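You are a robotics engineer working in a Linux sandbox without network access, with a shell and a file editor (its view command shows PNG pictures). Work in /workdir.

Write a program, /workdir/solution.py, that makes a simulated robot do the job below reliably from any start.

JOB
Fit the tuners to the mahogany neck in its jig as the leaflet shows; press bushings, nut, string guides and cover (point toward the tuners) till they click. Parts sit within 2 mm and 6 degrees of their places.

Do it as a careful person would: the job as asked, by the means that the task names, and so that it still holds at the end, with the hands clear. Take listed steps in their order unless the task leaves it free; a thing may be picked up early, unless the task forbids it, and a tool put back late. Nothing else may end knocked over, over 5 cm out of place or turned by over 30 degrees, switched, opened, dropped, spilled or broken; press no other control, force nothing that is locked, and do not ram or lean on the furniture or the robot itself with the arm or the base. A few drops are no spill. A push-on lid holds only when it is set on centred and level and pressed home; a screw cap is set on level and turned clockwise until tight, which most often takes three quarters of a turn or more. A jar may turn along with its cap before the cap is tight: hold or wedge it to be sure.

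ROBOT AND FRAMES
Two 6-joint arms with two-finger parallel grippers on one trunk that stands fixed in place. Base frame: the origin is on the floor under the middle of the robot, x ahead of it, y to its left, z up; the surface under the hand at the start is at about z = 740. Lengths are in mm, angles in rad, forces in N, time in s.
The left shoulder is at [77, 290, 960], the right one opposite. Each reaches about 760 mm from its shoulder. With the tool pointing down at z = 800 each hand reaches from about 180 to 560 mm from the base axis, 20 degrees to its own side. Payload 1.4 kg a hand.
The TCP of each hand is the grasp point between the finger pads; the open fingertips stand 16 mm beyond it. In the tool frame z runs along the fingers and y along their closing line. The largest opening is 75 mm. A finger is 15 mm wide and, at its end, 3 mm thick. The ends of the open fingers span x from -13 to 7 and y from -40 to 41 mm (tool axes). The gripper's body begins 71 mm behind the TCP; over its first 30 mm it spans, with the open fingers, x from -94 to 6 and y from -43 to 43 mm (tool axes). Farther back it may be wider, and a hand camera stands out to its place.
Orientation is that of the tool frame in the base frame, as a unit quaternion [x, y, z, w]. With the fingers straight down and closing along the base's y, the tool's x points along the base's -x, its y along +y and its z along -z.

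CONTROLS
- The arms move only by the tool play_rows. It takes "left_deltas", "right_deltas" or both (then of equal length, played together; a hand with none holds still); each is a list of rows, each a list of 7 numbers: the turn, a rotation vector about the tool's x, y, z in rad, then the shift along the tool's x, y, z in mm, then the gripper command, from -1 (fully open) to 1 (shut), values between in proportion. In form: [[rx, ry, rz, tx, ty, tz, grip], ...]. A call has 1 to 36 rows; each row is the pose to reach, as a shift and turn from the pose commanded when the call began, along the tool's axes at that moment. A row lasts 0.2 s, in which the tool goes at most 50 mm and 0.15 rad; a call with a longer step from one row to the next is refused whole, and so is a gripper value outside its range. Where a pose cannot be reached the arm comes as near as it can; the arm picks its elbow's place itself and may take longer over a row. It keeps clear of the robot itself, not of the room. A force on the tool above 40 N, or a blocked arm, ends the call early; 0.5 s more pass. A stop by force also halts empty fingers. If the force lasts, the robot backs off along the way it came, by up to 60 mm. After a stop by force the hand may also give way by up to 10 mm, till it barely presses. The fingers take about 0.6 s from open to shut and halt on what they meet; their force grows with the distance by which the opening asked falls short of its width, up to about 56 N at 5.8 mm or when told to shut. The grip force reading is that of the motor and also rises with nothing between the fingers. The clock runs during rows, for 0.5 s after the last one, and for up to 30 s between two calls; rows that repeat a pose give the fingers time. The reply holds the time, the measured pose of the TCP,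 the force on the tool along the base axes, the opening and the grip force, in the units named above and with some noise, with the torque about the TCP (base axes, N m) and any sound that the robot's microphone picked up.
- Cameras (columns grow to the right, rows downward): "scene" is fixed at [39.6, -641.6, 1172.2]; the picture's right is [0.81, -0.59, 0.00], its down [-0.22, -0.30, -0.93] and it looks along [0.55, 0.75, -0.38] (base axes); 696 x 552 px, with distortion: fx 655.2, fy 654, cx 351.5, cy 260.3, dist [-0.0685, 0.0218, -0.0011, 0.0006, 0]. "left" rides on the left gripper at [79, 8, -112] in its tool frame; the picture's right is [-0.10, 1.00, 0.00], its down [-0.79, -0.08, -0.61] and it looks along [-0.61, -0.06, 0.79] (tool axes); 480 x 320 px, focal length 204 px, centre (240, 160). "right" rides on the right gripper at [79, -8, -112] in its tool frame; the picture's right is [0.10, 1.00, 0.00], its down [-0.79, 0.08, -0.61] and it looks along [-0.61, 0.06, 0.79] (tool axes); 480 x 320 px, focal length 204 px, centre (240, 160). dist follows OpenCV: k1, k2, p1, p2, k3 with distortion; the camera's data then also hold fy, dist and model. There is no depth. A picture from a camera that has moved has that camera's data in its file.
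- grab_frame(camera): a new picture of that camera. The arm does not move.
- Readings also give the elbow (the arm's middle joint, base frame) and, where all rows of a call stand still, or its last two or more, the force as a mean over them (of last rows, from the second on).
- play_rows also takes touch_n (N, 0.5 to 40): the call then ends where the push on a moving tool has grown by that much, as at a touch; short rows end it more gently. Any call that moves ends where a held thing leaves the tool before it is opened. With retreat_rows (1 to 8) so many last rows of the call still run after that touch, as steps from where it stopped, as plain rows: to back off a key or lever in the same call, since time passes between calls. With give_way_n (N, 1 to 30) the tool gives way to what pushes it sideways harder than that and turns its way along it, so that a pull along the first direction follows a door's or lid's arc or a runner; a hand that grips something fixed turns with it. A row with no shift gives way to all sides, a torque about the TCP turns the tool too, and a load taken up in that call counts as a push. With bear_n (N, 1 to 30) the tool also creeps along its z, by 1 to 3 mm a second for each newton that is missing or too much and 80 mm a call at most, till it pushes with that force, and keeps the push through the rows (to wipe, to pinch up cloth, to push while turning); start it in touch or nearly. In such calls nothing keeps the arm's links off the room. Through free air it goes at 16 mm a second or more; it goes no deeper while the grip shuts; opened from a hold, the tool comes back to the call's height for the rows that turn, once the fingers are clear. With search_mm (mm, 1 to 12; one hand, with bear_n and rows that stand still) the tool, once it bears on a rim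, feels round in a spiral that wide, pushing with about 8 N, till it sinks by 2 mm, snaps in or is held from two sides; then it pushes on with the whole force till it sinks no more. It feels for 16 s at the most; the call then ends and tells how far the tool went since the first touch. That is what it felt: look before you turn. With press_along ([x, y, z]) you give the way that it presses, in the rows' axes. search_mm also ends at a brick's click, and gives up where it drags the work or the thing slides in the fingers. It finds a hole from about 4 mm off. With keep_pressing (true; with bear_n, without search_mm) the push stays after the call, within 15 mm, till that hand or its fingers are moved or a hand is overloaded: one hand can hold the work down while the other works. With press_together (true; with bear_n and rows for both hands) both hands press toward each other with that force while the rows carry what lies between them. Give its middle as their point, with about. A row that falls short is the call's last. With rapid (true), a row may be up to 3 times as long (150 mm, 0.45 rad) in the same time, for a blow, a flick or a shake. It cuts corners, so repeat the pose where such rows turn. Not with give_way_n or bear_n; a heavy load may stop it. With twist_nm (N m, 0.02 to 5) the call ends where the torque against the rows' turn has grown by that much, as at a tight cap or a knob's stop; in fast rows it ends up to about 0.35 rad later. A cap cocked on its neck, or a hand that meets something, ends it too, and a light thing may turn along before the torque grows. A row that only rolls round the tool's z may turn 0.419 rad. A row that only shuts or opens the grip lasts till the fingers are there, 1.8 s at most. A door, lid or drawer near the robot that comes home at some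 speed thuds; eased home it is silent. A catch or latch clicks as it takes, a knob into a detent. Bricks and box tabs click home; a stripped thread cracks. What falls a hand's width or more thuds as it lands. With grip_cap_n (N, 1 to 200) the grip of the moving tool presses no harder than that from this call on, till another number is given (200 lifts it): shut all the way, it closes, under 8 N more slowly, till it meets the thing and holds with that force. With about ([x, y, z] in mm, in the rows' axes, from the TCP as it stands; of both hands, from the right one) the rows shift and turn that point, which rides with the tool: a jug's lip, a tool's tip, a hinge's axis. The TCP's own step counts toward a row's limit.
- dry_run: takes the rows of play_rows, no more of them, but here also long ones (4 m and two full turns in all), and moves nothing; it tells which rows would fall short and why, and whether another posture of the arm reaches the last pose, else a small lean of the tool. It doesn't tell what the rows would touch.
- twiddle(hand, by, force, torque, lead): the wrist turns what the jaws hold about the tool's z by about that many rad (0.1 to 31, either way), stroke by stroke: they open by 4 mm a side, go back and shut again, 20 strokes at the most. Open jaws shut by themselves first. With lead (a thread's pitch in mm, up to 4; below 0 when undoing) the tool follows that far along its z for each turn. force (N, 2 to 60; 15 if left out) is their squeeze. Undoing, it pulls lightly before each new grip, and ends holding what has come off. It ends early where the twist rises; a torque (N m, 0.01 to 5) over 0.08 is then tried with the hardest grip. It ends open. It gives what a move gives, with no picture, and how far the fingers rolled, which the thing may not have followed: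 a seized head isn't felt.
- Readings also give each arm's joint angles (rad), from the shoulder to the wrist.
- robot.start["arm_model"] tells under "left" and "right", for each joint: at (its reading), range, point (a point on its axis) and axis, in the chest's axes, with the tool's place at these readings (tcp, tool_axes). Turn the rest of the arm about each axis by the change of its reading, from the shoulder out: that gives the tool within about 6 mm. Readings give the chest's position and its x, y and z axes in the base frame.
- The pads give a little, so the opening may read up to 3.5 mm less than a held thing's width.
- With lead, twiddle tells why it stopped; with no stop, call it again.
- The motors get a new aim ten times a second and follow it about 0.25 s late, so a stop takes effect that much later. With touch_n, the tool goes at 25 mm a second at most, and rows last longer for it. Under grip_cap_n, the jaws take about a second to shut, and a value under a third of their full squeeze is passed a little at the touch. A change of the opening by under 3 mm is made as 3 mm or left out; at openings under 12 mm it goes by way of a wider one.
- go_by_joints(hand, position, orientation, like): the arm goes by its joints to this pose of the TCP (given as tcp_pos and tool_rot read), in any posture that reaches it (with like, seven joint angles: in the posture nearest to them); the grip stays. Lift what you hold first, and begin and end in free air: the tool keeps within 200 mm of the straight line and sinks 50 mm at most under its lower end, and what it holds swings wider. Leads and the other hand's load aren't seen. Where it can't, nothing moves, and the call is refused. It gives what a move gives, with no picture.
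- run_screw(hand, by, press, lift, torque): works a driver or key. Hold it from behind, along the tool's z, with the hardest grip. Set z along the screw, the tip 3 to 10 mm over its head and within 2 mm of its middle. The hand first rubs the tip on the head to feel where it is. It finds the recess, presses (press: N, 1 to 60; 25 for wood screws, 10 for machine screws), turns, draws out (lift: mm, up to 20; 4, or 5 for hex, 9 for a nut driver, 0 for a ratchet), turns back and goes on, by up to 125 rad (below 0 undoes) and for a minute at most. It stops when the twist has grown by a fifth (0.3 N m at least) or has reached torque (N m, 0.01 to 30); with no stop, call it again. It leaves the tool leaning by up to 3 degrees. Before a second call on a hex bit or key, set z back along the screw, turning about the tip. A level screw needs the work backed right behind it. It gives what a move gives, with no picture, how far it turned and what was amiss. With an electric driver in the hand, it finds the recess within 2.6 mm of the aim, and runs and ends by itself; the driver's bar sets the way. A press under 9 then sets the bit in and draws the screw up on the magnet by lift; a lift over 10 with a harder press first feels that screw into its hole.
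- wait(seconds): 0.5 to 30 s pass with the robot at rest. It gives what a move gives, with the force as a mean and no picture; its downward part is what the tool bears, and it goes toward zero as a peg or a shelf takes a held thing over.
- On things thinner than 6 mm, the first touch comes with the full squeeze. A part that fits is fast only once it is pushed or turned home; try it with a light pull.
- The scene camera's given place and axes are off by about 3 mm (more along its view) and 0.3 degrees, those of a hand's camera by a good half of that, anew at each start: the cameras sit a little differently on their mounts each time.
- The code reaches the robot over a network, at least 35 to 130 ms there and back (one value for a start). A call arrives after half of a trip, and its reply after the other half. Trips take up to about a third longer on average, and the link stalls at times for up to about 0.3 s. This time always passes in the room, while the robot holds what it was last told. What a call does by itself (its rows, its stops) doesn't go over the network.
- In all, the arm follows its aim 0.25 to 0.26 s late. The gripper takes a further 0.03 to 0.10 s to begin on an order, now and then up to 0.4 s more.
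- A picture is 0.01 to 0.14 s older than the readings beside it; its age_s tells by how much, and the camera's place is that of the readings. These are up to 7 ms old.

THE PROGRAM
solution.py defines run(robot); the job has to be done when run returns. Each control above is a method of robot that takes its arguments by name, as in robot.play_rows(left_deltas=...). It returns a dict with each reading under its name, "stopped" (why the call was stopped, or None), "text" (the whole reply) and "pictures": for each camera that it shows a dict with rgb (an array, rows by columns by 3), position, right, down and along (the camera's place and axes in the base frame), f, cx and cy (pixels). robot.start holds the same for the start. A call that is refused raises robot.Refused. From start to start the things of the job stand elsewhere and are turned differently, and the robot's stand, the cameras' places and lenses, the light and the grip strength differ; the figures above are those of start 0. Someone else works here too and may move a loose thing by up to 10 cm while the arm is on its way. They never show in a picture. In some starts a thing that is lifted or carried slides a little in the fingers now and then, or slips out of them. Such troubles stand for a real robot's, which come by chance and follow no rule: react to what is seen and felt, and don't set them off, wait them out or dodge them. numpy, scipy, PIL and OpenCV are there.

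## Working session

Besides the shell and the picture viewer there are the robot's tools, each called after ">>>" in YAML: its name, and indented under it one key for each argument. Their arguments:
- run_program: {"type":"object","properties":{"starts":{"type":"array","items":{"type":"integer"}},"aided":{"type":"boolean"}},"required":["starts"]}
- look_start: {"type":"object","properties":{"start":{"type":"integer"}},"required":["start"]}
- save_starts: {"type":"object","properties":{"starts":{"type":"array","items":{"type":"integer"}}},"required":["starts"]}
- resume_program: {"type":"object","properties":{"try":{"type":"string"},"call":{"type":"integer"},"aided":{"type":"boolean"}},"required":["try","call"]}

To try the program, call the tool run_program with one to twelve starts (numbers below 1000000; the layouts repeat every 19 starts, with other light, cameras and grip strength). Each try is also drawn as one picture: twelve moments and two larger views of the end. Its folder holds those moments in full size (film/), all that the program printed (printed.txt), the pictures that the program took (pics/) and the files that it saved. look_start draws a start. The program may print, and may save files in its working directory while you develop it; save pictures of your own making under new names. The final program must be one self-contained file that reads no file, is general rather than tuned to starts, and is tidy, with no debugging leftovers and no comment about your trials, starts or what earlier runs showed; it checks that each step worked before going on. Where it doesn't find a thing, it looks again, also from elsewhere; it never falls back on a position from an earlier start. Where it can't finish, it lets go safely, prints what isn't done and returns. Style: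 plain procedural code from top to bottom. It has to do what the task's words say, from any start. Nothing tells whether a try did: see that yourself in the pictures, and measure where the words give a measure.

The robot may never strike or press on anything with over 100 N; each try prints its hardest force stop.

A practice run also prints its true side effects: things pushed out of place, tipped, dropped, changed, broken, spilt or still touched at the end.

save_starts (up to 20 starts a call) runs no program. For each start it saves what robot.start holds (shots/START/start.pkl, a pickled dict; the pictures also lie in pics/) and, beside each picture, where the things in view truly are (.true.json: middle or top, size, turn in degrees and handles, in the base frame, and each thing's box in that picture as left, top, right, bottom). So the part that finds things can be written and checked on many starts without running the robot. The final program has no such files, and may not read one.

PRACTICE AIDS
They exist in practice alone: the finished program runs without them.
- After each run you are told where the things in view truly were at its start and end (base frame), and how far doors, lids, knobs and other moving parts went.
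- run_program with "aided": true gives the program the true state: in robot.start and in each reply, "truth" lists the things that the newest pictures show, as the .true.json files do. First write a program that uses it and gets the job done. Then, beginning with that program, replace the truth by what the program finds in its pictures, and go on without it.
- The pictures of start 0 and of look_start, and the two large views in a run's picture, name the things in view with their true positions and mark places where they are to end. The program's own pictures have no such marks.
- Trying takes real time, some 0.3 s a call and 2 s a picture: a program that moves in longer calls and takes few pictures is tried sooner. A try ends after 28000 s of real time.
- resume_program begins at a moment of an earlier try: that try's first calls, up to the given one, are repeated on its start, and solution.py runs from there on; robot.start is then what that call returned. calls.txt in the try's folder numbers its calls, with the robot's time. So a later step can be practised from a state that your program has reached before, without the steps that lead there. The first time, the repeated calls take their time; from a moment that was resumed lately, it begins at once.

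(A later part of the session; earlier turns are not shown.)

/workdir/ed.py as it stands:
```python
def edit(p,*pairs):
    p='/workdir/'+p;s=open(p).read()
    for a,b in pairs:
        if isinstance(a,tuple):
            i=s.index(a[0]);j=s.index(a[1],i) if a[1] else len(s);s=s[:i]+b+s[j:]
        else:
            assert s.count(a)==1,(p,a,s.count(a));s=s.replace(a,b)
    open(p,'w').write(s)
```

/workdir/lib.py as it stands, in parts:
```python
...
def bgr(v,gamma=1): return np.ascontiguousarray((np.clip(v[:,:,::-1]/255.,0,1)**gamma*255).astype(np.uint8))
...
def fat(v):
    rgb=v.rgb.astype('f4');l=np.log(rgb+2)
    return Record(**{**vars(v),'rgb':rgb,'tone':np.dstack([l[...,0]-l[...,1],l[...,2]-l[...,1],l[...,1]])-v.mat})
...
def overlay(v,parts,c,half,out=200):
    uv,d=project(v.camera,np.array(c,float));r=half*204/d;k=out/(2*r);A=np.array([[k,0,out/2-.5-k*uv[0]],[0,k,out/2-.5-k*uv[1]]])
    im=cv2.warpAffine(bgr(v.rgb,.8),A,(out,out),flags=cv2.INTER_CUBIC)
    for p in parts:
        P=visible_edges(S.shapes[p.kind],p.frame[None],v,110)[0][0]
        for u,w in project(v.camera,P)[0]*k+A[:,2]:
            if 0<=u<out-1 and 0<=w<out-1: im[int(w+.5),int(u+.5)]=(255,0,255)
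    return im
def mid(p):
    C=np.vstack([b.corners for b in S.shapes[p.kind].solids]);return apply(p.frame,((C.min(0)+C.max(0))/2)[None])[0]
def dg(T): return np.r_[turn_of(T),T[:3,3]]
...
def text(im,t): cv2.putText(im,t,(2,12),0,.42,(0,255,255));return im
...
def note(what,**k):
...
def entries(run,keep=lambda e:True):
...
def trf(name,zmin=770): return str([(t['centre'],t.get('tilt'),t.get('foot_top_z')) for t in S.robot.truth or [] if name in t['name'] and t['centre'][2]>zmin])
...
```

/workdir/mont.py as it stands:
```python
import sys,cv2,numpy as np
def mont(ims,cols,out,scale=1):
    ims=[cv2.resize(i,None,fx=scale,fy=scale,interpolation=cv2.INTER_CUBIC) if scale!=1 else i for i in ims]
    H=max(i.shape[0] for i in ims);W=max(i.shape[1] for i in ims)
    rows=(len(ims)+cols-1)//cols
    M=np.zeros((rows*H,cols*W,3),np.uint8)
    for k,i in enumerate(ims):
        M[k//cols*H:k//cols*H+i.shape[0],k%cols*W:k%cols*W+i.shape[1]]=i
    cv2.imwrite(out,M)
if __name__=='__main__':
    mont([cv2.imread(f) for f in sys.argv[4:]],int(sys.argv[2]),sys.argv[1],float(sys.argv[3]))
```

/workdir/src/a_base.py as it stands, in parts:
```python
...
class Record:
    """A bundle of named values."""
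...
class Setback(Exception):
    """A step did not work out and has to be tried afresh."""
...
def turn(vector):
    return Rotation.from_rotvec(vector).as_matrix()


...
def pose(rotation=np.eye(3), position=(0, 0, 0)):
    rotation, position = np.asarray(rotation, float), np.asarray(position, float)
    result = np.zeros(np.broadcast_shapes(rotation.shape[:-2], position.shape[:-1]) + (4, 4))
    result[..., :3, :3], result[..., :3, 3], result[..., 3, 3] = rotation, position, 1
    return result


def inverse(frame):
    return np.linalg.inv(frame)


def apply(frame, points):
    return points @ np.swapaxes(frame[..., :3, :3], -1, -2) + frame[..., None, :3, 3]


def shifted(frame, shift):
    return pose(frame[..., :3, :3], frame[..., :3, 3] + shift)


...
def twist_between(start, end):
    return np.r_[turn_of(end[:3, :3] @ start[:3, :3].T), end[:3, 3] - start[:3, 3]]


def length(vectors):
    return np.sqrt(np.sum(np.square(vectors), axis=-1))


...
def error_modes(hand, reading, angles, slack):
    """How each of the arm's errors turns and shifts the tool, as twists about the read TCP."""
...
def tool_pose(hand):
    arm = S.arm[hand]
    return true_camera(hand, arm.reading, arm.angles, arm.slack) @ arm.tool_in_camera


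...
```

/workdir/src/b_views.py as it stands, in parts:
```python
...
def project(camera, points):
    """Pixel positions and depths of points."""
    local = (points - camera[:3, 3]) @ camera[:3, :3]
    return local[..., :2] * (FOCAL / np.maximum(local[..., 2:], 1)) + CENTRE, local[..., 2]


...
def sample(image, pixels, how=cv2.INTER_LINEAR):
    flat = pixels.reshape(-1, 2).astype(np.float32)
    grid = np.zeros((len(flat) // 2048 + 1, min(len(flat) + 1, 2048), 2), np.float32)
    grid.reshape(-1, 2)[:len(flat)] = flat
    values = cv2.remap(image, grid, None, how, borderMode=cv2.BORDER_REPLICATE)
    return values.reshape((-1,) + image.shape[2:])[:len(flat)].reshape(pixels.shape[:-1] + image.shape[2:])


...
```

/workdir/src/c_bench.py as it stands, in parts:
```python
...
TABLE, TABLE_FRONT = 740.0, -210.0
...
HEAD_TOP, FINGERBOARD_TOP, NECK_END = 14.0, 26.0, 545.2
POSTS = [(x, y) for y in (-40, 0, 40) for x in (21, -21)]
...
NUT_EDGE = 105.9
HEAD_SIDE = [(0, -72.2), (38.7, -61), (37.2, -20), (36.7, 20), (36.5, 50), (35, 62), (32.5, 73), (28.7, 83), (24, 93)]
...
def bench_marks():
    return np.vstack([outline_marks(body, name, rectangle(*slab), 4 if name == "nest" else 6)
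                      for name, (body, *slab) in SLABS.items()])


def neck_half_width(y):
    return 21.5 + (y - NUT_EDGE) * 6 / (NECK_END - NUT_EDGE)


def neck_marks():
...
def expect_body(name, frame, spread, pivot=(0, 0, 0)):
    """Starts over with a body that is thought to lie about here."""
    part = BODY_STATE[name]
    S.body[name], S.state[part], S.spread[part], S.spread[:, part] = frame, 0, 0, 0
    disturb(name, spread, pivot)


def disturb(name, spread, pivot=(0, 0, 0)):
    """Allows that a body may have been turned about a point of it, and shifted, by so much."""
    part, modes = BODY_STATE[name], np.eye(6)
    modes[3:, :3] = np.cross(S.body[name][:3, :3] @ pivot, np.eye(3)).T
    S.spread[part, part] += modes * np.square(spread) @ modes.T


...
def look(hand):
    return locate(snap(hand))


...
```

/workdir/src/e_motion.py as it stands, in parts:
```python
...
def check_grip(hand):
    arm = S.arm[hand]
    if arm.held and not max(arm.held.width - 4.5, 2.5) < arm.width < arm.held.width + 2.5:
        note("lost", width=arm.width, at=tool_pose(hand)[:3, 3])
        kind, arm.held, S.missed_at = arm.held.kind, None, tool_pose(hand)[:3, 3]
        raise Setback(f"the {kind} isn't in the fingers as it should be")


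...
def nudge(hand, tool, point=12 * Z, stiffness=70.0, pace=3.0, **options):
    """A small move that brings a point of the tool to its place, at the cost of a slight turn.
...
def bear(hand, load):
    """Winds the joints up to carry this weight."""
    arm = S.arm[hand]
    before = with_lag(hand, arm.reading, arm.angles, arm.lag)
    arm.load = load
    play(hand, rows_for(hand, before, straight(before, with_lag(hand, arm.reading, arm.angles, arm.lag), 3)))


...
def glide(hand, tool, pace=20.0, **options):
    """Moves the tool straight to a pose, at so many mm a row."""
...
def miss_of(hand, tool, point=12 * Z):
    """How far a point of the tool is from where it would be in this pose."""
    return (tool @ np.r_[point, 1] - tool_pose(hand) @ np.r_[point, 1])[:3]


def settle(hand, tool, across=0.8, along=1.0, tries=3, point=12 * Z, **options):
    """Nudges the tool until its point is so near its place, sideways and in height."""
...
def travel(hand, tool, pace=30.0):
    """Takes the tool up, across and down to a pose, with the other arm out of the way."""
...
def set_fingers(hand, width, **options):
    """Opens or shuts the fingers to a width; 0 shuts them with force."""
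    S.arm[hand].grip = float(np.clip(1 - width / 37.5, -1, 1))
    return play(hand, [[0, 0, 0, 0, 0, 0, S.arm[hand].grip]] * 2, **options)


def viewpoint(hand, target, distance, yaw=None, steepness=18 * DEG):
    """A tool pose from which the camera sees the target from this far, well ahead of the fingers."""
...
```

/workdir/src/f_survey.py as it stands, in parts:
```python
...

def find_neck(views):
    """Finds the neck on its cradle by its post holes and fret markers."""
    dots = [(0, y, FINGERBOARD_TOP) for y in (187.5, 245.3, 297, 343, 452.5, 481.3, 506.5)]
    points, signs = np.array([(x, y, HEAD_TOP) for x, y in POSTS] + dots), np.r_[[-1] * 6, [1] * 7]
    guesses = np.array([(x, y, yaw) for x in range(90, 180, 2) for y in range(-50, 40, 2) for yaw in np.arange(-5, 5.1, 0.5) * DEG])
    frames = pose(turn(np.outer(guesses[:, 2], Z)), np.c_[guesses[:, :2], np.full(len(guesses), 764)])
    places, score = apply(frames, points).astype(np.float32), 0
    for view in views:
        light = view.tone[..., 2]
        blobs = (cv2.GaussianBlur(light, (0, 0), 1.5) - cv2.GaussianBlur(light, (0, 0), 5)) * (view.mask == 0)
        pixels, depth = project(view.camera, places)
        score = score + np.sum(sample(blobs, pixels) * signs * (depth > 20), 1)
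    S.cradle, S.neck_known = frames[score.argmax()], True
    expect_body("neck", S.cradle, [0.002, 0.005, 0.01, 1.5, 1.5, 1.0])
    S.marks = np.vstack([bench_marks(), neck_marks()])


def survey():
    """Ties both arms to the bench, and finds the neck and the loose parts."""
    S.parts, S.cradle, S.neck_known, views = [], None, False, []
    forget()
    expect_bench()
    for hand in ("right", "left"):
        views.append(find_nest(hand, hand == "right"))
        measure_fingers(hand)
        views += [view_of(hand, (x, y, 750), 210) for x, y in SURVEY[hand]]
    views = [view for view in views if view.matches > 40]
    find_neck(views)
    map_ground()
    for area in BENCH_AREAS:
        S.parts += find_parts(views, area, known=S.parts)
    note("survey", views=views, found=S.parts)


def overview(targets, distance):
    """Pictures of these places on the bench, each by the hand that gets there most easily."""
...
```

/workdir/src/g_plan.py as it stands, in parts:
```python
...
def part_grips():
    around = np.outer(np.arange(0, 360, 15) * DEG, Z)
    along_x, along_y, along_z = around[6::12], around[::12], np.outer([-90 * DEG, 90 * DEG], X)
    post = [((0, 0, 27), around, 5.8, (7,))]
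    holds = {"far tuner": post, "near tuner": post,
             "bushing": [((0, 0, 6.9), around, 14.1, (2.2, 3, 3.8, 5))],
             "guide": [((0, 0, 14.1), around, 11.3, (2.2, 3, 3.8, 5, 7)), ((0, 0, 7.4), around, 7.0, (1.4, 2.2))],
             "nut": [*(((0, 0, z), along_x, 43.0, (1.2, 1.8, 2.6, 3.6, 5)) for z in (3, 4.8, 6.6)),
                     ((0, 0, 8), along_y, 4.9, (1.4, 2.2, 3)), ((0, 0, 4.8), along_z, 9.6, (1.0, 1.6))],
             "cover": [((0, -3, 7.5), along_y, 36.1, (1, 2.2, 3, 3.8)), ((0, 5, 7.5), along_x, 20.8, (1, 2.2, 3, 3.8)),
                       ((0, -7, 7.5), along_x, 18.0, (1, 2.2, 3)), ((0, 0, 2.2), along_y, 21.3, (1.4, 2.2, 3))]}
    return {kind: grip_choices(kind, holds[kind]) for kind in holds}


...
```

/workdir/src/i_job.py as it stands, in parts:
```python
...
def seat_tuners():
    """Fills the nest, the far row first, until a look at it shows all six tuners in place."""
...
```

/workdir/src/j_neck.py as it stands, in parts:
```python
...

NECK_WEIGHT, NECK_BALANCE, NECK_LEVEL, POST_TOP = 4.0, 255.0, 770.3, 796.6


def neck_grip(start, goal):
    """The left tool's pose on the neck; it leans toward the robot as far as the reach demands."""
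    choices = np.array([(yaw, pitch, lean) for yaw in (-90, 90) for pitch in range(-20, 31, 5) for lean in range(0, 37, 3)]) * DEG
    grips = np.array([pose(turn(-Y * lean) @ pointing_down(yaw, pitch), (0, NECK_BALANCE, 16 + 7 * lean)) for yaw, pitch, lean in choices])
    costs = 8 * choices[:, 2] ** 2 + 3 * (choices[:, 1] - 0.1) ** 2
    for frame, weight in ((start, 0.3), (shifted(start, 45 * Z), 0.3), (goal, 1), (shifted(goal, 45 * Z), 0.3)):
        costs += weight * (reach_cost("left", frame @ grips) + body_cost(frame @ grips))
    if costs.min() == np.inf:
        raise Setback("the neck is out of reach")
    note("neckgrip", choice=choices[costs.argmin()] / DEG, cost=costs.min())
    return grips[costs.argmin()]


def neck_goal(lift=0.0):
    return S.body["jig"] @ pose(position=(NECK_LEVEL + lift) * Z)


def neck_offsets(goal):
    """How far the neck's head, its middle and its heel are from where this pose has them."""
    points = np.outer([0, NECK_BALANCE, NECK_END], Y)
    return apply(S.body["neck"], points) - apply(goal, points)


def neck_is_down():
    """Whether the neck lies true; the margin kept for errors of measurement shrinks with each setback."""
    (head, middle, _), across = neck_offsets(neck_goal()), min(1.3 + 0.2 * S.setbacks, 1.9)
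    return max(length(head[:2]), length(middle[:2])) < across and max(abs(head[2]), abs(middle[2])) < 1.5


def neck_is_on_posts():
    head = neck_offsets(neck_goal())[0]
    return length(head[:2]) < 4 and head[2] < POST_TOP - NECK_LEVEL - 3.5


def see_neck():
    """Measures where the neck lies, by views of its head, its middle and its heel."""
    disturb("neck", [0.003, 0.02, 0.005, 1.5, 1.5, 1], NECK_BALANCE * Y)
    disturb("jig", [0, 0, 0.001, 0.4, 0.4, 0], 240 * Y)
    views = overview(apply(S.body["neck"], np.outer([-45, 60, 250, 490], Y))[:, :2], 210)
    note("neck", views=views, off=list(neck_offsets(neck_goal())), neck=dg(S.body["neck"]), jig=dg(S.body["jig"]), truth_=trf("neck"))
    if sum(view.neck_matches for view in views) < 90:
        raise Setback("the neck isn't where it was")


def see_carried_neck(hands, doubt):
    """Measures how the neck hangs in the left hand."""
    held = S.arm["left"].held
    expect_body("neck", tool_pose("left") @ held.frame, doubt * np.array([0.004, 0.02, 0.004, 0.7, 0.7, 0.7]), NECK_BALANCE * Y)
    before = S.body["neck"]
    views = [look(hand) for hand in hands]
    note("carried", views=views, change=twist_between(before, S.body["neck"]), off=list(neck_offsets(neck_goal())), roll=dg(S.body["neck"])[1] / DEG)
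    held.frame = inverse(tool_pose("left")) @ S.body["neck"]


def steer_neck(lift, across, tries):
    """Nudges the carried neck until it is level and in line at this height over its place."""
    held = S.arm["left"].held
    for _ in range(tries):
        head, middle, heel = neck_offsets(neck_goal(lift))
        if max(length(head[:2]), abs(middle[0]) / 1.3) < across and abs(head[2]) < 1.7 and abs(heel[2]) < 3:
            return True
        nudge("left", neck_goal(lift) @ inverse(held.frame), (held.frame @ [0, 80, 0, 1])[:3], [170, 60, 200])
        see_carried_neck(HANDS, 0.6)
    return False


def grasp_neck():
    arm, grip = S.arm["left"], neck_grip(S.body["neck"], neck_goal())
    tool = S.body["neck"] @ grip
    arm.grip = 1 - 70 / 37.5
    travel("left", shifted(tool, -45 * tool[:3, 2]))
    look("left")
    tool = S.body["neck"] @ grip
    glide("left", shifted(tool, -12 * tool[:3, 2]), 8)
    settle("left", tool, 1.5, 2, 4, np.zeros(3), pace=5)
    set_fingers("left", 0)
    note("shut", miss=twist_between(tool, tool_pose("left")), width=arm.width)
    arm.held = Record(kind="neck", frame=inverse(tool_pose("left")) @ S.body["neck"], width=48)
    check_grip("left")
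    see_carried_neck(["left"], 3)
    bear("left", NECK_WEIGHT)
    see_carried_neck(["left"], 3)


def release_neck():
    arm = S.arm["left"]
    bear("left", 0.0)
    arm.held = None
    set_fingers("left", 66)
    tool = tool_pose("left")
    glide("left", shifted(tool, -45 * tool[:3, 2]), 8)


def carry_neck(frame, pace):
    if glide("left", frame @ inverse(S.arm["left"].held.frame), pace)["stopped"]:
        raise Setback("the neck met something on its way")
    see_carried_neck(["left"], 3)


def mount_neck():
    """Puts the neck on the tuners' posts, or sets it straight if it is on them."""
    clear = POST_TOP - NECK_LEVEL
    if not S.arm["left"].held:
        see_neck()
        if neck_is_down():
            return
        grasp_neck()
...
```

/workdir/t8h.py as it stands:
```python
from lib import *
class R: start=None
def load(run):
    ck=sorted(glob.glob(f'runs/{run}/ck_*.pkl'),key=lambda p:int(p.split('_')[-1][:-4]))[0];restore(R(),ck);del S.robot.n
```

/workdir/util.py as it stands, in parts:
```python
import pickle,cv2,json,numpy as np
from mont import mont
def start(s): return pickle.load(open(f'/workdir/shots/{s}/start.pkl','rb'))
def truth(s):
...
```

```bash
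cd /workdir && SZ=330 PAD=22 python - <<'E'
from lib import *
ims=[]
for run,calls in (('047_start2',(830,1499,1656)),('047_start3',None)):
    es=list(entries(run,lambda e:e['what']=='inspect' and (calls is None or e['call'] in calls)))
    for e in (es if calls else es[-1:]):
        for v in e['views']:
            P=e['found'] or [e['part']]
            ims.append(text(overlay(v,P,mid(P[0]),S.shapes[P[0].kind].radius+20,330),'%s %d'%(run[-1],e['call'])))
mont(ims,4,'v/a.png')
E
```

```text
(no output)
```

View /workdir/v/a.png

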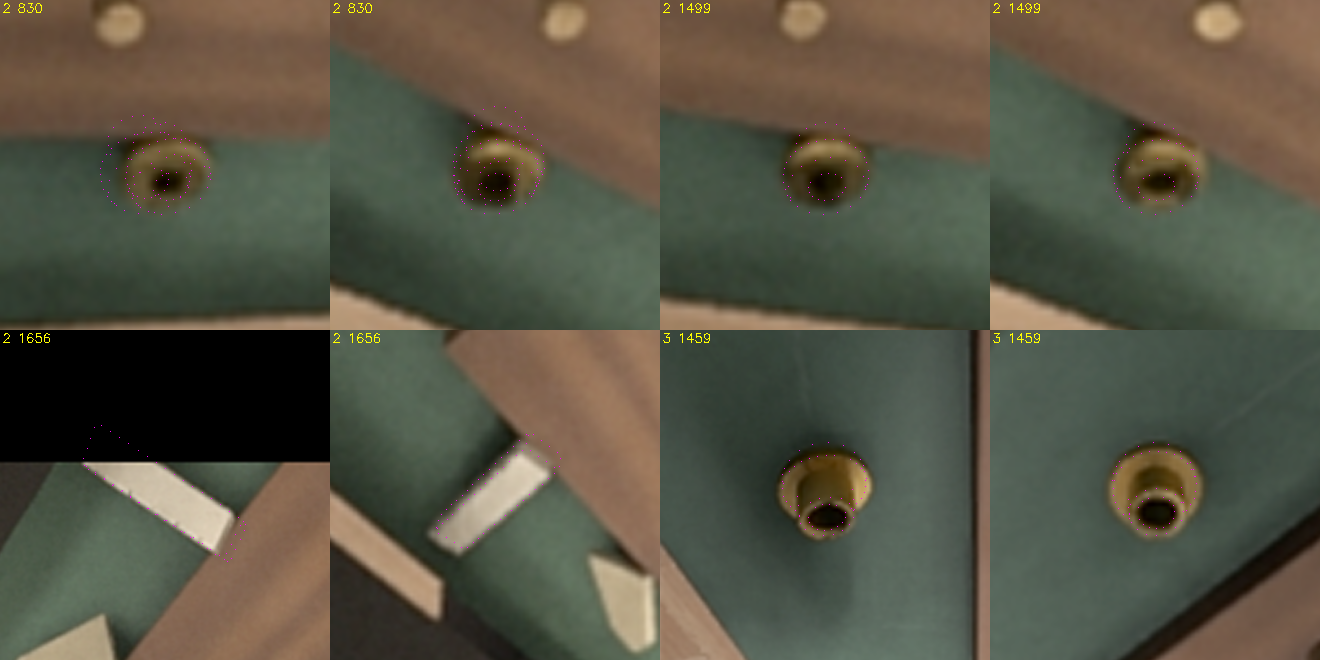

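```bash
cd /workdir && sed -n '1,/^def circle/p' src/c_bench.py | head -48 | cut -c1-200; grep -n '^def \|^[A-Z_]* =' src/b_views.py src/d_parts.py | cut -d: -f3- | cut -c1-110; sed -n '/^def map_ground/,/^def ground_at/p' src/d_parts.py
```

```text
# ---------------------------------------------------------------- the bench and its landmarks

TABLE, TABLE_FRONT = 740.0, -210.0
# Slabs as (body, centre x, centre y, half width, half length, top).
SLABS = {"jig": ("jig", 0, 239.2, 52, 316.3, 754), "nest": ("jig", 0, 0, 35.8, 62.1, 765),
         "cork": ("jig", 0, 518, 36, 26, 770), "strip": ("strip", 0, 0, 24, 260, 749),
         "board": ("board", 0, 0, 130, 75, 749)}
# Surfaces whose edges are landmarks: the colour channel that falls across the edge, the least and
# greatest tone (red, blue, brightness) just inside it, and whether only its far edges will do.
SURFACES = {"jig": (1, 0, 0, 0.25, -9, -0.1, 9, -0.03, 9, 0), "nest": (-1, 0, 1, -9, 0.35, -9, 9, 9, 9, 0),
            "cork": (1, 0, 0, 0.45, -9, -0.4, 9, 9, 9, 0), "strip": (1, 0, 0, 0.36, -9, -0.8, 9, 9, 0.45, 0),
            "board": (1, 0, 0, 0.36, -9, -0.8, 9, 9, 0.45, 0), "mahogany": (1, 0, 0, 0.6, -9, -1.1, 9, 9, 0.3, 0),
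            "fret": (1, 0, 0, 0.15, -0.2, -0.3, 0.7, 0.4, 9, 0), "rosewood": (0, -1, 0, 0.2, -0.05, -1.7, 0.9, 0.6, -0.3, 1)}

# The neck's frame has its origin under the headstock, midway between the middle post holes.
HEAD_TOP, FINGERBOARD_TOP, NECK_END = 14.0, 26.0, 545.2
POSTS = [(x, y) for y in (-40, 0, 40) for x in (21, -21)]
GUIDE_HOLES = [(19, 70.2), (-19, 70.2)]
CAVITY = (4.0, 63, 85)  # half width, from, to
NUT_EDGE = 105.9
HEAD_SIDE = [(0, -72.2), (38.7, -61), (37.2, -20), (36.7, 20), (36.5, 50), (35, 62), (32.5, 73), (28.7, 83), (24, 93)]


def outline_marks(body, surface, corners, spacing, closed=True):
    """Landmarks along a level outline that has the surface on its left, seen from above."""
    corners, rows = np.array(corners, float), []
    for start, end in zip(corners, np.roll(corners, -1, 0) if closed else corners[1:]):
        count = max(round(length(end - start) / spacing), 1)
        for share in (np.arange(count) + 0.5) / count:
            rows.append(np.r_[start + share * (end - start), unit(end - start), SURFACES[surface],
                              list(BODY_STATE).index(body)])
    return np.array(rows)


def rectangle(x, y, wide, long, height):
    return [[x + i * wide, y + j * long, height] for i, j in ((-1, -1), (1, -1), (1, 1), (-1, 1))]


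def circle(x, y, radius, height, count):
FINGER_OUTLINE = np.array([[5.95, 18.35, -37.6], [5.83, 7.42, -11.29], [5.59, 2.69, 16.1], [5.82, 0, 15.15],
FINGER_SECTIONS = np.array([[16, -5, 6, 2.8], [0, -17, 6, 5.5], [-11, -28, 6, 7.4], [-30, -50, 6, 15],
GRIPPER_BODY = np.array([[135, 222], [200, 216], [280, 216], [345, 222], [385, 240], [385, 320], [95, 320], [9
SHELF = np.array([160.0, 456, 842])  # the front left corner of a shelf on the trunk, in the base frame
def project(camera, points):
def rays(camera, pixels):
def on_level(camera, pixels, height):
def sample(image, pixels, how=cv2.INTER_LINEAR):
def edge_geometry(camera, points, tangents):
def best_peaks(strength, merit, steps):
def fill(image, pixels, value):
def silhouette(camera, points):
def robot_mask(hand, camera):
def snap(hand):
def fit_fingers(hand, shots):
PEGS = [(0, y, 3.0, 753.0) for y in np.linspace(-238, 4, 6)] + [(0, y, 4.5, 756.0) for y in (56, 104)]
def sphere_directions(count):
SIGHTS = sphere_directions(300)
def solid(material, outline, levels, frame=np.eye(4)):
def turned_solid(material, levels, frame=np.eye(4)):
def rounded(wide, long, radius):
def block(material, x, y, wide, long, bottom, top):
def hidden(solids, points, sights):
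def shape(solids, centre, spacing, **facts):
def with_up(up):
def attitudes(resting, leaning, yaws):
def tipped(degrees, toward=(0,)):
def tuner_shape(offset):
def part_shapes():
BACKDROP = {"mat": (0, 0, 0, 0.035, 0.035, 0.14), "wood": (0.53, -0.08, -0.2, 0.05, 0.06, 0.16),
def ground_blocks():
def map_ground():
def ground_at(points, ground=None):
def evidence(view):
def choose(weights, count):
def sights_of(model, frames, view):
def visible_skin(model, frames, view, count):
def visible_edges(model, frames, view, count):
def unhidden(view, points, pixels):
def resting_lift(model, frames):
def resolution(view, point):
def in_sight(view, point, margin=0.0):
def rough_poses(model, views, spot, count):
def edge_errors(model, frames, view, reach, count=72):
def refine(model, views, frames, prior, rests=True, reaches=(3.0, 2.2, 1.5, 1.0, 0.8)):
def appraise(model, views, frames):
def views_on(views, spot, count=3):
def new_part(kind, frame, **facts):
def identify(kinds, views, spot):
def spots_of(views, material, size, least, area):
def middle_of(part):
def distance_to(part, point):
def find_parts(views, area, kinds=None, known=()):
def map_ground():
    S.ground = np.full(MAP_SIZE, TABLE, np.float32)
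    for outline, _, _, _ in ground_blocks():
        fill(S.ground, (outline[:, :2] - MAP_CORNER)[:, ::-1], float(outline[:, 2].mean()))
    S.footing = cv2.erode(S.ground, np.ones((3, 3)))


def ground_at(points, ground=None):
```

```bash
cd /workdir && sed -n '/^BACKDROP/,/^def map_ground/p' src/d_parts.py; sed -n '/^def look/,$p' src/c_bench.py | head -12; sed -n '/^def sample/,/^def edge_geometry/p' src/b_views.py; sed -n '/^    bushing = /,/^    return/p' src/d_parts.py | cut -c1-170 | head -12;  sed -n '/^def part_shapes/,/^BACKDROP/p' src/d_parts.py | grep -n 'bushing\|guide\|rests' | cut -c1-200
```

```text
BACKDROP = {"mat": (0, 0, 0, 0.035, 0.035, 0.14), "wood": (0.53, -0.08, -0.2, 0.05, 0.06, 0.16),
            "jig": (0.43, -0.18, 0.45, 0.04, 0.07, 0.16), "nest": (-0.2, 0.62, -0.1, 0.1, 0.1, 0.2),
            "mahogany": (0.7, -0.06, -0.2, 0.08, 0.07, 0.2), "dim": (0.55, -0.15, -0.7, 0.16, 0.2, 0.4),
            "any": (0.3, 0, 0, 2, 2, 2)}


def ground_blocks():
    """What parts may rest on, as (outline of the top, backdrop of top and sides), from low to high."""
    blocks = [(np.array(rectangle(x, 100, 250, 900, TABLE)), TABLE, "any", "any") for x in (TABLE_FRONT - 248, 465)]
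    for name, top, side in (("strip", "wood", "dim"), ("board", "wood", "dim"), ("jig", "jig", "dim"),
                            ("nest", "nest", "nest"), ("cork", "dim", "dim")):
        body, *slab = SLABS[name]
        frame = S.body[body]
        blocks.append((apply(frame, np.array(rectangle(*slab))), 754 if slab[-1] > 754 else TABLE, top, side))
        if name == "strip":
            blocks += [(apply(frame, circle(*peg, 8)), 749, "jig", "dim") for peg in PEGS]
    head = [(k * x, y, HEAD_TOP) for k in (1, -1) for x, y in HEAD_SIDE] + [(k * 22, NUT_EDGE, HEAD_TOP) for k in (1, -1)]
    shank = [(k * neck_half_width(y), y, FINGERBOARD_TOP) for k in (1, -1) for y in (NUT_EDGE, NECK_END)]
    if S.cradle is not None:
        blocks.append((apply(S.cradle, np.array(rectangle(0, 235, 34, 312, 0))), TABLE, "any", "any"))
    if S.neck_known:
        neck = S.body["neck"]
        tops = ((head, "mahogany"), (rectangle(0, 101.5, 21.5, 4.4, 22), "dim"), (shank, "any"), (rectangle(0, 121, 21.5, 15, FINGERBOARD_TOP), "dim"))
        blocks += [(apply(neck, np.array(outline)), neck[2, 3] + 13 * (name == "dim"), name, "dim" if name == "dim" else "any") for outline, name in tops]
    return blocks


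def map_ground():
def look(hand):
    return locate(snap(hand))


def nest_in(view):
    """The middle of the blue nest in the bench frame as this view has it, or None."""
    blue = ((view.tone[..., 1] > 0.35) & (view.tone[..., 2] > -1.1) & (view.tone[..., 0] < 0.05)).astype(np.uint8)
    count, labels, stats, _ = cv2.connectedComponentsWithStats(cv2.morphologyEx(blue, cv2.MORPH_OPEN, np.ones((3, 3))))
    if count < 2 or stats[1:, 4].max() < 150:
        return None
    points = on_level(view.camera, np.argwhere(labels == 1 + stats[1:, 4].argmax())[:, ::-1], 762)
    return np.percentile(points, [2, 98], axis=0).mean(0) * [1, 1, 0]
def sample(image, pixels, how=cv2.INTER_LINEAR):
    flat = pixels.reshape(-1, 2).astype(np.float32)
    grid = np.zeros((len(flat) // 2048 + 1, min(len(flat) + 1, 2048), 2), np.float32)
    grid.reshape(-1, 2)[:len(flat)] = flat
    values = cv2.remap(image, grid, None, how, borderMode=cv2.BORDER_REPLICATE)
    return values.reshape((-1,) + image.shape[2:])[:len(flat)].reshape(pixels.shape[:-1] + image.shape[2:])


def edge_geometry(camera, points, tangents):
    bushing = [turned_solid(BRASS, [(4.55, 0), (4.55, 5.9)]), turned_solid(BRASS, [(7.04, 5.9), (7.04, 7.8), (6.5, 9)]),
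               turned_solid(DARK, [(3.1, -0.08), (3.1, 9.08)])]
    guide = [turned_solid(STEEL, [(1.3, 0), (1.85, 0.8), (1.85, 6.4)]), turned_solid(STEEL, [(3.5, 6.4), (3.5, 12.5)]),
             turned_solid(STEEL, [(5.65, 12.5), (5.65, 15.8)])]
    nut = [block(IVORY, 0, 0, 21.5, 2.45, 0, 9.6)]
    cover = [block(DARK, 0, 0, 3.7, 10.65, 0, 6.1),
             solid(IVORY, [(0, -21.1), (7.1, -13.9), (10.6, 15), (-10.6, 15), (-7.1, -13.9)], [(1, 6.1), (1, 8.95)])]
    rolled_nut = [(x, *np.array(up)[[0, 2]]) for x in (-0.25, 0, 0.25) for up in tipped(range(-60, 91, 30))]
    return {
2:    bushing = [turned_solid(BRASS, [(4.55, 0), (4.55, 5.9)]), turned_solid(BRASS, [(7.04, 5.9), (7.04, 7.8), (6.5, 9)]),
4:    guide = [turned_solid(STEEL, [(1.3, 0), (1.85, 0.8), (1.85, 6.4)]), turned_solid(STEEL, [(3.5, 6.4), (3.5, 12.5)]),
12:        "bushing": shape(bushing, (0, 0, 6), 1.2, weight=(0, 0, 6), spins=0, colour=BRASS, scatter=4,
13:                         rests=[(Z, 20), (*tipped((63,)), 42)],
15:        "guide": shape(guide, (0, 0, 10), 1.1, weight=(0, 0, 11.5), spins=0, colour=STEEL, scatter=6, rests=[(*tipped((73,)), 40)],
17:        "nut": shape(nut, (0, 0, 5), 1.8, weight=(0, 0, 5), spins=2, colour=IVORY, scatter=10, rests=[(Z, 16), (Y, 36), (-Y, 36)],
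20:                       rests=[(Z, 14), *((up, 60) for up in tipped((38, -38)))],
```

```bash
cd /workdir && cp -r src src_bak_047 && python - <<'E'
from ed import edit
edit('src/j_neck.py',(('def see_neck():','def grasp_neck():'),'''def see_neck():
    """Measures where the neck lies, by views of its head, its middle and its heel; seeks it if it has moved."""
    for sought in (False, True):
        if sought:
            x, y = apply(S.body["neck"], NECK_BALANCE * Y[None])[0, :2]
            targets = [(np.clip(x + i, -110, 130), np.clip(y + j, -250, 480)) for i, j in NECK_SEARCH]
            find_neck(overview(np.array(targets), 250), (x, y, 765), (110, 110, 25), (0.06, 0.35, 0.4))
        disturb("neck", [0.003, 0.02, 0.005, 1.5, 1.5, 1], NECK_BALANCE * Y)
        disturb("jig", [0, 0, 0.001, 0.4, 0.4, 0], 240 * Y)
        views = overview(apply(S.body["neck"], np.outer([-45, 60, 250, 490], Y))[:, :2], 210)
        note("neck", views=views, off=list(neck_offsets(neck_goal())), neck=dg(S.body["neck"]), truth_=trf("mahog", 0))
        if sum(view.neck_matches for view in views) > 70 * len(views) > 0:
            return
    raise Setback("the neck isn't to be found")


def see_carried_neck(hands, doubt=1.0):
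    """Measures how the neck hangs in the left hand, whose arm flexes under the load."""
    arm, state, part = S.arm["left"], ARM_STATE["left"], BODY_STATE["neck"]
    S.body["neck"] = tool_pose("left") @ arm.held.frame
    S.spread[state, state][-6:, -6:] += np.diag(2 * doubt * REMAINDER) ** 2
    modes, carried = error_modes("left", arm.reading, arm.angles, arm.slack), np.eye(STATE_SIZE)
    modes[3:] += np.cross(modes[:3].T, S.body["neck"][:3, 3] - tool_pose("left")[:3, 3]).T
    carried[part], carried[part, state] = 0, modes
    S.spread = carried @ S.spread @ carried.T
    disturb("neck", [0.02, 0.015 * doubt, 0.002 * doubt, 0.4 * doubt, 2.5, 0.4 * doubt], NECK_BALANCE * Y)
    views = [look(hand) for hand in hands]
    note("carried", views=views, off=list(neck_offsets(neck_goal())), roll=dg(S.body["neck"])[1] / DEG)
    arm.held.frame = inverse(tool_pose("left")) @ S.body["neck"]


def steer_neck(frame):
    held = S.arm["left"].held
    nudge("left", frame @ inverse(held.frame), (held.frame @ [0, 80, 0, 1])[:3], [170, 60, 200])


'''),
(('def grasp_neck():',None),'''def grasp_neck():
    arm, grip = S.arm["left"], neck_grip(S.body["neck"], neck_goal())
    tool = S.body["neck"] @ grip
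    arm.grip = 1 - 70 / 37.5
    travel("left", shifted(tool, -45 * tool[:3, 2]))
    disturb("neck", [0.001, 0.005, 0.001, 1, 1, 0.3], NECK_BALANCE * Y)
    if look("left").neck_matches < 25:
        raise Setback("the neck isn't where it was")
    tool = S.body["neck"] @ grip
    glide("left", shifted(tool, -12 * tool[:3, 2]), 8)
    settle("left", tool, 1.5, 2, 4, np.zeros(3), pace=5)
    miss = miss_of("left", tool, np.zeros(3))
    if length(miss) > 6:
        raise Setback("the fingers don't get down beside the neck")
    set_fingers("left", 0)
    note("shut", miss=twist_between(tool, tool_pose("left")), width=arm.width)
    arm.held = Record(kind="neck", frame=inverse(tool_pose("left")) @ S.body["neck"], width=48)
    check_grip("left")
    see_carried_neck(["left"], 3)
    bear("left", NECK_WEIGHT)
    see_carried_neck(["left"], 2)


def release_neck(frame):
    """Lets the neck down the last bit to this pose, and takes the hand off it."""
    steer_neck(shifted(frame, -Z))
    S.body["neck"] = frame
    bear("left", 0.0)
    S.arm["left"].held = None
    set_fingers("left", 66)
    tool = tool_pose("left")
    glide("left", shifted(tool, -45 * tool[:3, 2]), 8)


def carry_neck(frame, pace):
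    if glide("left", frame @ inverse(S.arm["left"].held.frame), pace)["stopped"]:
        raise Setback("the neck met something on its way")
    see_carried_neck(["left"], 2)


def carry_neck_over(frame):
    """Lifts the neck clear of the posts, levels it and brings it over this pose."""
    middle, goal = (apply(each, NECK_BALANCE * Y[None])[0] for each in (S.body["neck"], frame))
    carry_neck(shifted(S.body["neck"], max(POST_TOP + 4 - middle[2], 8) * Z), 6)
    carry_neck(shifted(frame, np.r_[0.85 * (middle - goal)[:2], POST_TOP + 20 - goal[2]]), 8)
    carry_neck(shifted(frame, (POST_TOP + 18 - goal[2]) * Z), 10)


def put_neck_down():
    """Lets go of the neck where it is safe: on the posts if it is on them, or else on its cradle."""
    see_carried_neck(["left"], 2)
    frame = neck_goal() if neck_is_on_posts() else S.cradle
    if frame is S.cradle:
        carry_neck_over(frame)
    for lift in (10, 3, 3):
        steer_neck(shifted(frame, lift * Z))
        see_carried_neck(["left"])
    release_neck(frame)


def lower_neck():
    """Steers the carried neck, watched by the right camera, over the posts and down on them."""
    clear, waited = POST_TOP - NECK_LEVEL, 0
    travel("right", viewpoint("right", neck_goal(clear + 10)[:3, 3], 200, steepness=17 * DEG)[0])
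    for _ in range(90):
        see_carried_neck(HANDS)
        head, middle, heel = neck_offsets(neck_goal())
        astray = max(length(head[:2]), abs(middle[0]) / 1.4) - 0.07 * waited
        if neck_is_on_posts():
            lift = max(head[2] - 9, 3)
            if head[2] < 5.5 and heel[2] < 6 and astray < 0.6:
                return
        elif astray < (0.9 if head[2] > clear + 1.5 else 1.6) and head[2] < clear + 7 and middle[2] > clear - 1.5:
            lift, waited = clear - 7, -1
        else:
            lift = clear + 4
        waited += lift in (3, clear + 4) or waited < 0
        steer_neck(neck_goal(lift))
    raise Setback("the neck won't go down over the posts")


def mount_neck():
    """Puts the neck on the tuners' posts, or sets it straight if it is on them."""
    see_neck()
    if S.setbacks and not neck_is_on_posts():
        if abs(neck_offsets(neck_goal())[0, 0]) < 95:
            grasp_neck()
            put_neck_down()
            see_neck()
        seat_tuners()
    if not neck_is_down():
        grasp_neck()
        if not neck_is_on_posts():
            carry_neck_over(neck_goal())
        lower_neck()
        release_neck(neck_goal())
        see_neck()
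    if not neck_is_down():
        raise Setback("the neck doesn't lie true")
'''),
('NECK_WEIGHT, NECK_BALANCE, NECK_LEVEL, POST_TOP = 4.0, 255.0, 770.3, 796.6\n','''NECK_WEIGHT, NECK_LEVEL, POST_TOP = 4.0, 770.3, 796.6
NECK_SEARCH = [(60, -330), (-60, -330), (-60, -170), (60, -170), (60, 0), (-60, 0), (-60, 200), (60, 200)]
'''),
("    costs = 8 * choices[:, 2] ** 2 + 3 * (choices[:, 1] - 0.1) ** 2\n","    grips[:, 2, 3] += np.clip(TABLE + 4 - apply(start, NECK_BALANCE * Y[None])[0, 2], 0, 3)\n    costs = 8 * choices[:, 2] ** 2 + 3 * (choices[:, 1] - 0.1) ** 2\n"))
edit('src/c_bench.py',("HEAD_TOP, FINGERBOARD_TOP, NECK_END = 14.0, 26.0, 545.2","HEAD_TOP, FINGERBOARD_TOP, NECK_BALANCE, NECK_END = 14.0, 26.0, 255.0, 545.2"))
edit('src/f_survey.py',(('def find_neck(views):','def survey():'),'''def neck_pattern():
    """Points on and round the neck, and how each counts for mahogany, for rosewood and for a bright spot."""
    rows = [(x, y, HEAD_TOP, 0, 0, -3) for x, y in POSTS]
    rows += [(0, y, FINGERBOARD_TOP, 0, 0, 3) for y in (187.5, 245.3, 297, 343, 452.5, 481.3, 506.5)]
    for side in (1, -1):
        for gap, sign in ((-12, 0.5), (-4, 1), (4, -0.5), (12, -0.5)):
            rows += [(side * (x + gap), y, HEAD_TOP, sign, 0, 0) for x, y in HEAD_SIDE[1:]]
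            rows += [(side * 12, -68 - gap, HEAD_TOP, sign, 0, 0)]
            rows += [(side * (neck_half_width(y) + gap), y, FINGERBOARD_TOP, 0, sign, 0) for y in np.linspace(115, 535, 12)]
            rows += [(side * 12, y, FINGERBOARD_TOP, 0, sign, 0) for y in (NUT_EDGE - gap, NECK_END + gap)]
    return np.array(rows)


def find_neck(views, centre, shifts, turns):
    """Finds the neck, whose middle is within so much of a centre, by narrowing a cloud of guesses down."""
    pattern, chance = neck_pattern(), np.random.default_rng(0)
    guesses = chance.uniform(-1, 1, (6000, 6)) * np.r_[turns, shifts]
    for blur in (9, 7, 6, 5, 4, 4, 3, 3, 2, 2, 1.5, 1.5, 1, 1):
        frames = pose(turn(guesses[:, :3]), centre + guesses[:, 3:]) @ pose(position=-NECK_BALANCE * Y)
        places, score = apply(frames, pattern[:, :3]).astype(np.float32), 0
        for view in views:
            red, light = view.tone[..., 0], view.tone[..., 2]
            spots = np.clip(4 * (cv2.GaussianBlur(light, (0, 0), 1.5) - cv2.GaussianBlur(light, (0, 0), 6)), -1, 1)
            signs = np.dstack([((red > 0.6) & (light < 0.3)) - 0.5, ((red > 0.15) & (light < -0.3)) - 0.5, spots])
            signs = cv2.GaussianBlur(np.pad(signs * (view.mask == 0)[..., None], ((30, 30), (30, 30), (0, 0))).astype(np.float32), (0, 0), blur)
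            pixels, depth = project(view.camera, places)
            score = score + np.einsum("nij,ij,ni->n", sample(signs, pixels + 30), pattern[:, 3:], depth > 20)
        best = guesses[np.argsort(-score)[:40]]
        guesses = np.tile(best, (40, 1)) + 0.5 * (best[chance.integers(40, size=1600)] - best[chance.integers(40, size=1600)])
        guesses += chance.normal(size=guesses.shape) * blur * [0.001, 0.008, 0.001, 0.3, 0.6, 0.3]
        guesses = np.clip(guesses, -np.r_[turns, shifts], np.r_[turns, shifts])
    expect_body("neck", frames[score.argmax()], np.minimum([0.005, 0.03, 0.006, 1.5, 1.5, 1.5], np.r_[turns, shifts]), NECK_BALANCE * Y)


'''),
("    find_neck(views)\n",'''    find_neck(views, (135, 250, 764), (60, 60, 1), (0.002, 0.005, 0.1))
    S.cradle, S.neck_known, S.marks = S.body["neck"], True, np.vstack([bench_marks(), neck_marks()])
'''))
edit('src/d_parts.py',("[(0, -21.1), (7.1, -13.9), (10.6, 15), (-10.6, 15), (-7.1, -13.9)]","[(0, -18.8), (7.1, -11.6), (10.6, 17.3), (-10.6, 17.3), (-7.1, -11.6)]"))
edit('src/g_plan.py',("((0, -3, 7.5), along_y, 36.1","((0, -0.7, 7.5), along_y, 36.1"),("((0, 5, 7.5), along_x","((0, 7.3, 7.5), along_x"),("((0, -7, 7.5), along_x","((0, -4.7, 7.5), along_x"),
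('[((0, 0, 6.9), around, 14.1, (2.2, 3, 3.8, 5))]','[((0, 0, 6.9), around, 14.1, (1.3, 2.2, 3, 3.8, 5)), ((0, 0, 2.6), around, 9.1, (1.4, 2.4))]'))
E
cat > t13.py <<'E'
from t8h import *
for run,what,lo,args in [('047_start%d'%s,'survey',0,((135,250,764),(60,60,1),(.002,.005,.1))) for s in (0,9,2,3)]+[('047_start%d'%s,'survey',0,((60,200,765),(110,110,25),(.06,.35,.4))) for s in (0,9,2,3)]+[('047_start0','recount',2400,((0,255,765),(110,110,25),(.06,.35,.4))),('047_start9','neck',1200,((0,255,765),(110,110,25),(.06,.35,.4)))]:
    load(run);e=next(entries(run,lambda e:e['what']==what and e['call']>lo));V=[fat(v) for v in e['views'] if v.matches>20];t=time.time()
    find_neck(V,*args);n=[t for t in e['truth'] if 'mahog' in t['name']]
    print(run,len(V),dg(S.body['neck'])[:3]/DEG,apply(S.body['neck'],np.array([[0,236.6,13]]))[0],'was',apply(e['body']['neck'],np.array([[0,236.6,13]]))[0],n and (n[0]['centre'],n[0]['yaw'],n[0]['tilt']),'%.1fs'%(time.time()-t))
E
python t13.py
```

```text
047_start0 16 [0.11 0.29 0.63] [112.17 226.62 777.23] was [113.94 226.59 777.  ] ([605.0, 210.0, 777.0], -89.0, 0) 8.4s
047_start9 16 [0.07 0.29 0.51] [119.27 226.79 776.79] was [119.94 226.59 777.  ] ([661.0, 160.0, 777.0], -90.0, 0) 8.7s
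047_start2 15 [0.11 0.29 1.17] [140.76 219.94 776.73] was [141.87 220.56 777.  ] ([483.0, 54.0, 777.0], -89.0, 0) 5.6s
047_start3 15 [ 0.1   0.29 -1.41] [120.42 245.84 777.48] was [122.19 246.52 777.  ] ([564.0, 230.0, 777.0], -92.0, 0) 6.3s
047_start0 16 [ -0.85 -19.3   -1.29] [122.25 226.57 766.32] was [113.94 226.59 777.  ] ([605.0, 210.0, 777.0], -89.0, 0) 6.5s
047_start9 16 [  0.2  -16.4   -0.23] [119.94 227.58 771.24] was [119.94 226.59 777.  ] ([661.0, 160.0, 777.0], -90.0, 0) 6.0s
047_start2 15 [0.26 0.69 1.34] [140.71 219.75 776.97] was [141.87 220.56 777.  ] ([483.0, 54.0, 777.0], -89.0, 0) 6.1s
047_start3 15 [ -0.43 -20.05  -2.35] [129.21 246.66 767.12] was [122.19 246.52 777.  ] ([564.0, 230.0, 777.0], -92.0, 0) 6.0s
047_start0 15 [ -1.5  -18.36   2.95] [-74.49 158.64 767.98] was [  0.92 237.56 783.76] ([417.0, 142.0, 768.0], -87.0, 19) 7.5s
047_start9 4 [  1.07 -18.5   -7.59] [-41.79 233.71 778.66] was [  7.59 236.6  787.9 ] ([501.0, 167.0, 779.0], -97.0, 21) 2.4s
```

```bash
cd /workdir && python - <<'E'
from ed import edit
edit('src/f_survey.py',("""        for gap, sign in ((-12, 0.5), (-4, 1), (4, -0.5), (12, -0.5)):""","""        for gap, sign in ((-12, 0.5), (-3, 1), (14, -0.4)):"""),
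("0, 0, -3) for","0, 0, -6) for"),("0, 0, 3) for","0, 0, 6) for"),
("blur * [0.001, 0.008, 0.001, 0.3, 0.6, 0.3]","blur * [0.001, 0.02, 0.001, 0.3, 0.6, 0.5]"))
E
python t13.py
```

```text
047_start0 16 [ 0.06  0.29 -4.05] [ 91.46 226.9  777.61] was [113.94 226.59 777.  ] ([605.0, 210.0, 777.0], -89.0, 0) 7.3s
047_start9 16 [-0.11 -0.29 -2.37] [109.84 229.36 776.03] was [119.94 226.59 777.  ] ([661.0, 160.0, 777.0], -90.0, 0) 8.2s
047_start2 15 [ 0.11 -0.29  0.03] [125.06 233.72 777.34] was [141.87 220.56 777.  ] ([483.0, 54.0, 777.0], -89.0, 0) 8.1s
047_start3 15 [ 0.11  0.29 -5.73] [ 98.38 247.33 777.97] was [122.19 246.52 777.  ] ([564.0, 230.0, 777.0], -92.0, 0) 7.8s
047_start0 16 [ 3.44 20.05 -2.46] [109.18 232.35 753.48] was [113.94 226.59 777.  ] ([605.0, 210.0, 777.0], -89.0, 0) 8.0s
047_start9 16 [ 3.44 13.58 -0.01] [107.52 227.97 754.09] was [119.94 226.59 777.  ] ([661.0, 160.0, 777.0], -90.0, 0) 8.3s
047_start2 15 [ -1.93 -13.37  -2.06] [136.5  228.37 771.19] was [141.87 220.56 777.  ] ([483.0, 54.0, 777.0], -89.0, 0) 8.1s
047_start3 15 [ -2.06 -16.09  -4.41] [110.84 231.7  777.83] was [122.19 246.52 777.  ] ([564.0, 230.0, 777.0], -92.0, 0) 7.2s
047_start0 15 [-3.   14.2   2.17] [-74.89 132.05 756.51] was [  0.92 237.56 783.76] ([417.0, 142.0, 768.0], -87.0, 19) 7.6s
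047_start9 4 [ -3.13 -20.05  -8.61] [-37.24 193.14 761.29] was [  7.59 236.6  787.9 ] ([501.0, 167.0, 779.0], -97.0, 21) 1.8s
```

```bash
cd /workdir && cat > t14.py <<'E'
from t8h import *
ims=[]
for s in (0,9,3):
    run='047_start%d'%s;load(run);e=next(entries(run,lambda e:e['what']=='neck'));N=e['body']['neck']
    for v in e['views'][1:3]:
        v=fat(v);red,light=v.tone[...,0],v.tone[...,2]
        ims+=[bgr(v.rgb),np.dstack([(red>.15)&(light<-.3),(red>.15)&(light<-.6),(red>.6)&(light<.3)]).astype(np.uint8)*255]
    for name,P in (('head',[(x,y,14) for x in (-10,0,10) for y in range(-60,50,9)]),('fb',[(x,y,26) for x in (-12,12) for y in range(110,540,7)])):
        T=[]
        for v in e['views']:
            v=fat(v);px,d=project(v.camera,apply(N,np.array(P,float)));ok=(d>20)&np.all((px>0)&(px<(479,319)),1)&(sample(v.mask,px,cv2.INTER_NEAREST)==0);T.append(sample(v.tone,px)[ok])
        print(s,name,np.percentile(np.vstack(T),[15,50,85],axis=0).T.round(2).tolist())
mont([cv2.resize(i,None,fx=.7,fy=.7) for i in ims],4,'v/a.png')
E
python t14.py
```

```text
0 head [[0.6, 0.63, 0.66], [-0.04, -0.0, 0.02], [-0.26, -0.13, 0.02]]
0 fb [[0.3, 0.34, 0.39], [0.09, 0.12, 0.14], [-0.8, -0.49, -0.19]]
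9 head [[0.59, 0.62, 0.66], [-0.05, -0.01, 0.02], [-0.2, -0.09, 0.09]]
9 fb [[0.3, 0.34, 0.37], [0.1, 0.12, 0.13], [-0.56, -0.41, -0.08]]
3 head [[0.62, 0.65, 0.68], [-0.05, -0.02, 0.01], [-0.42, -0.3, 0.08]]
3 fb [[0.3, 0.36, 0.4], [0.1, 0.12, 0.14], [-0.81, -0.49, -0.07]]
```

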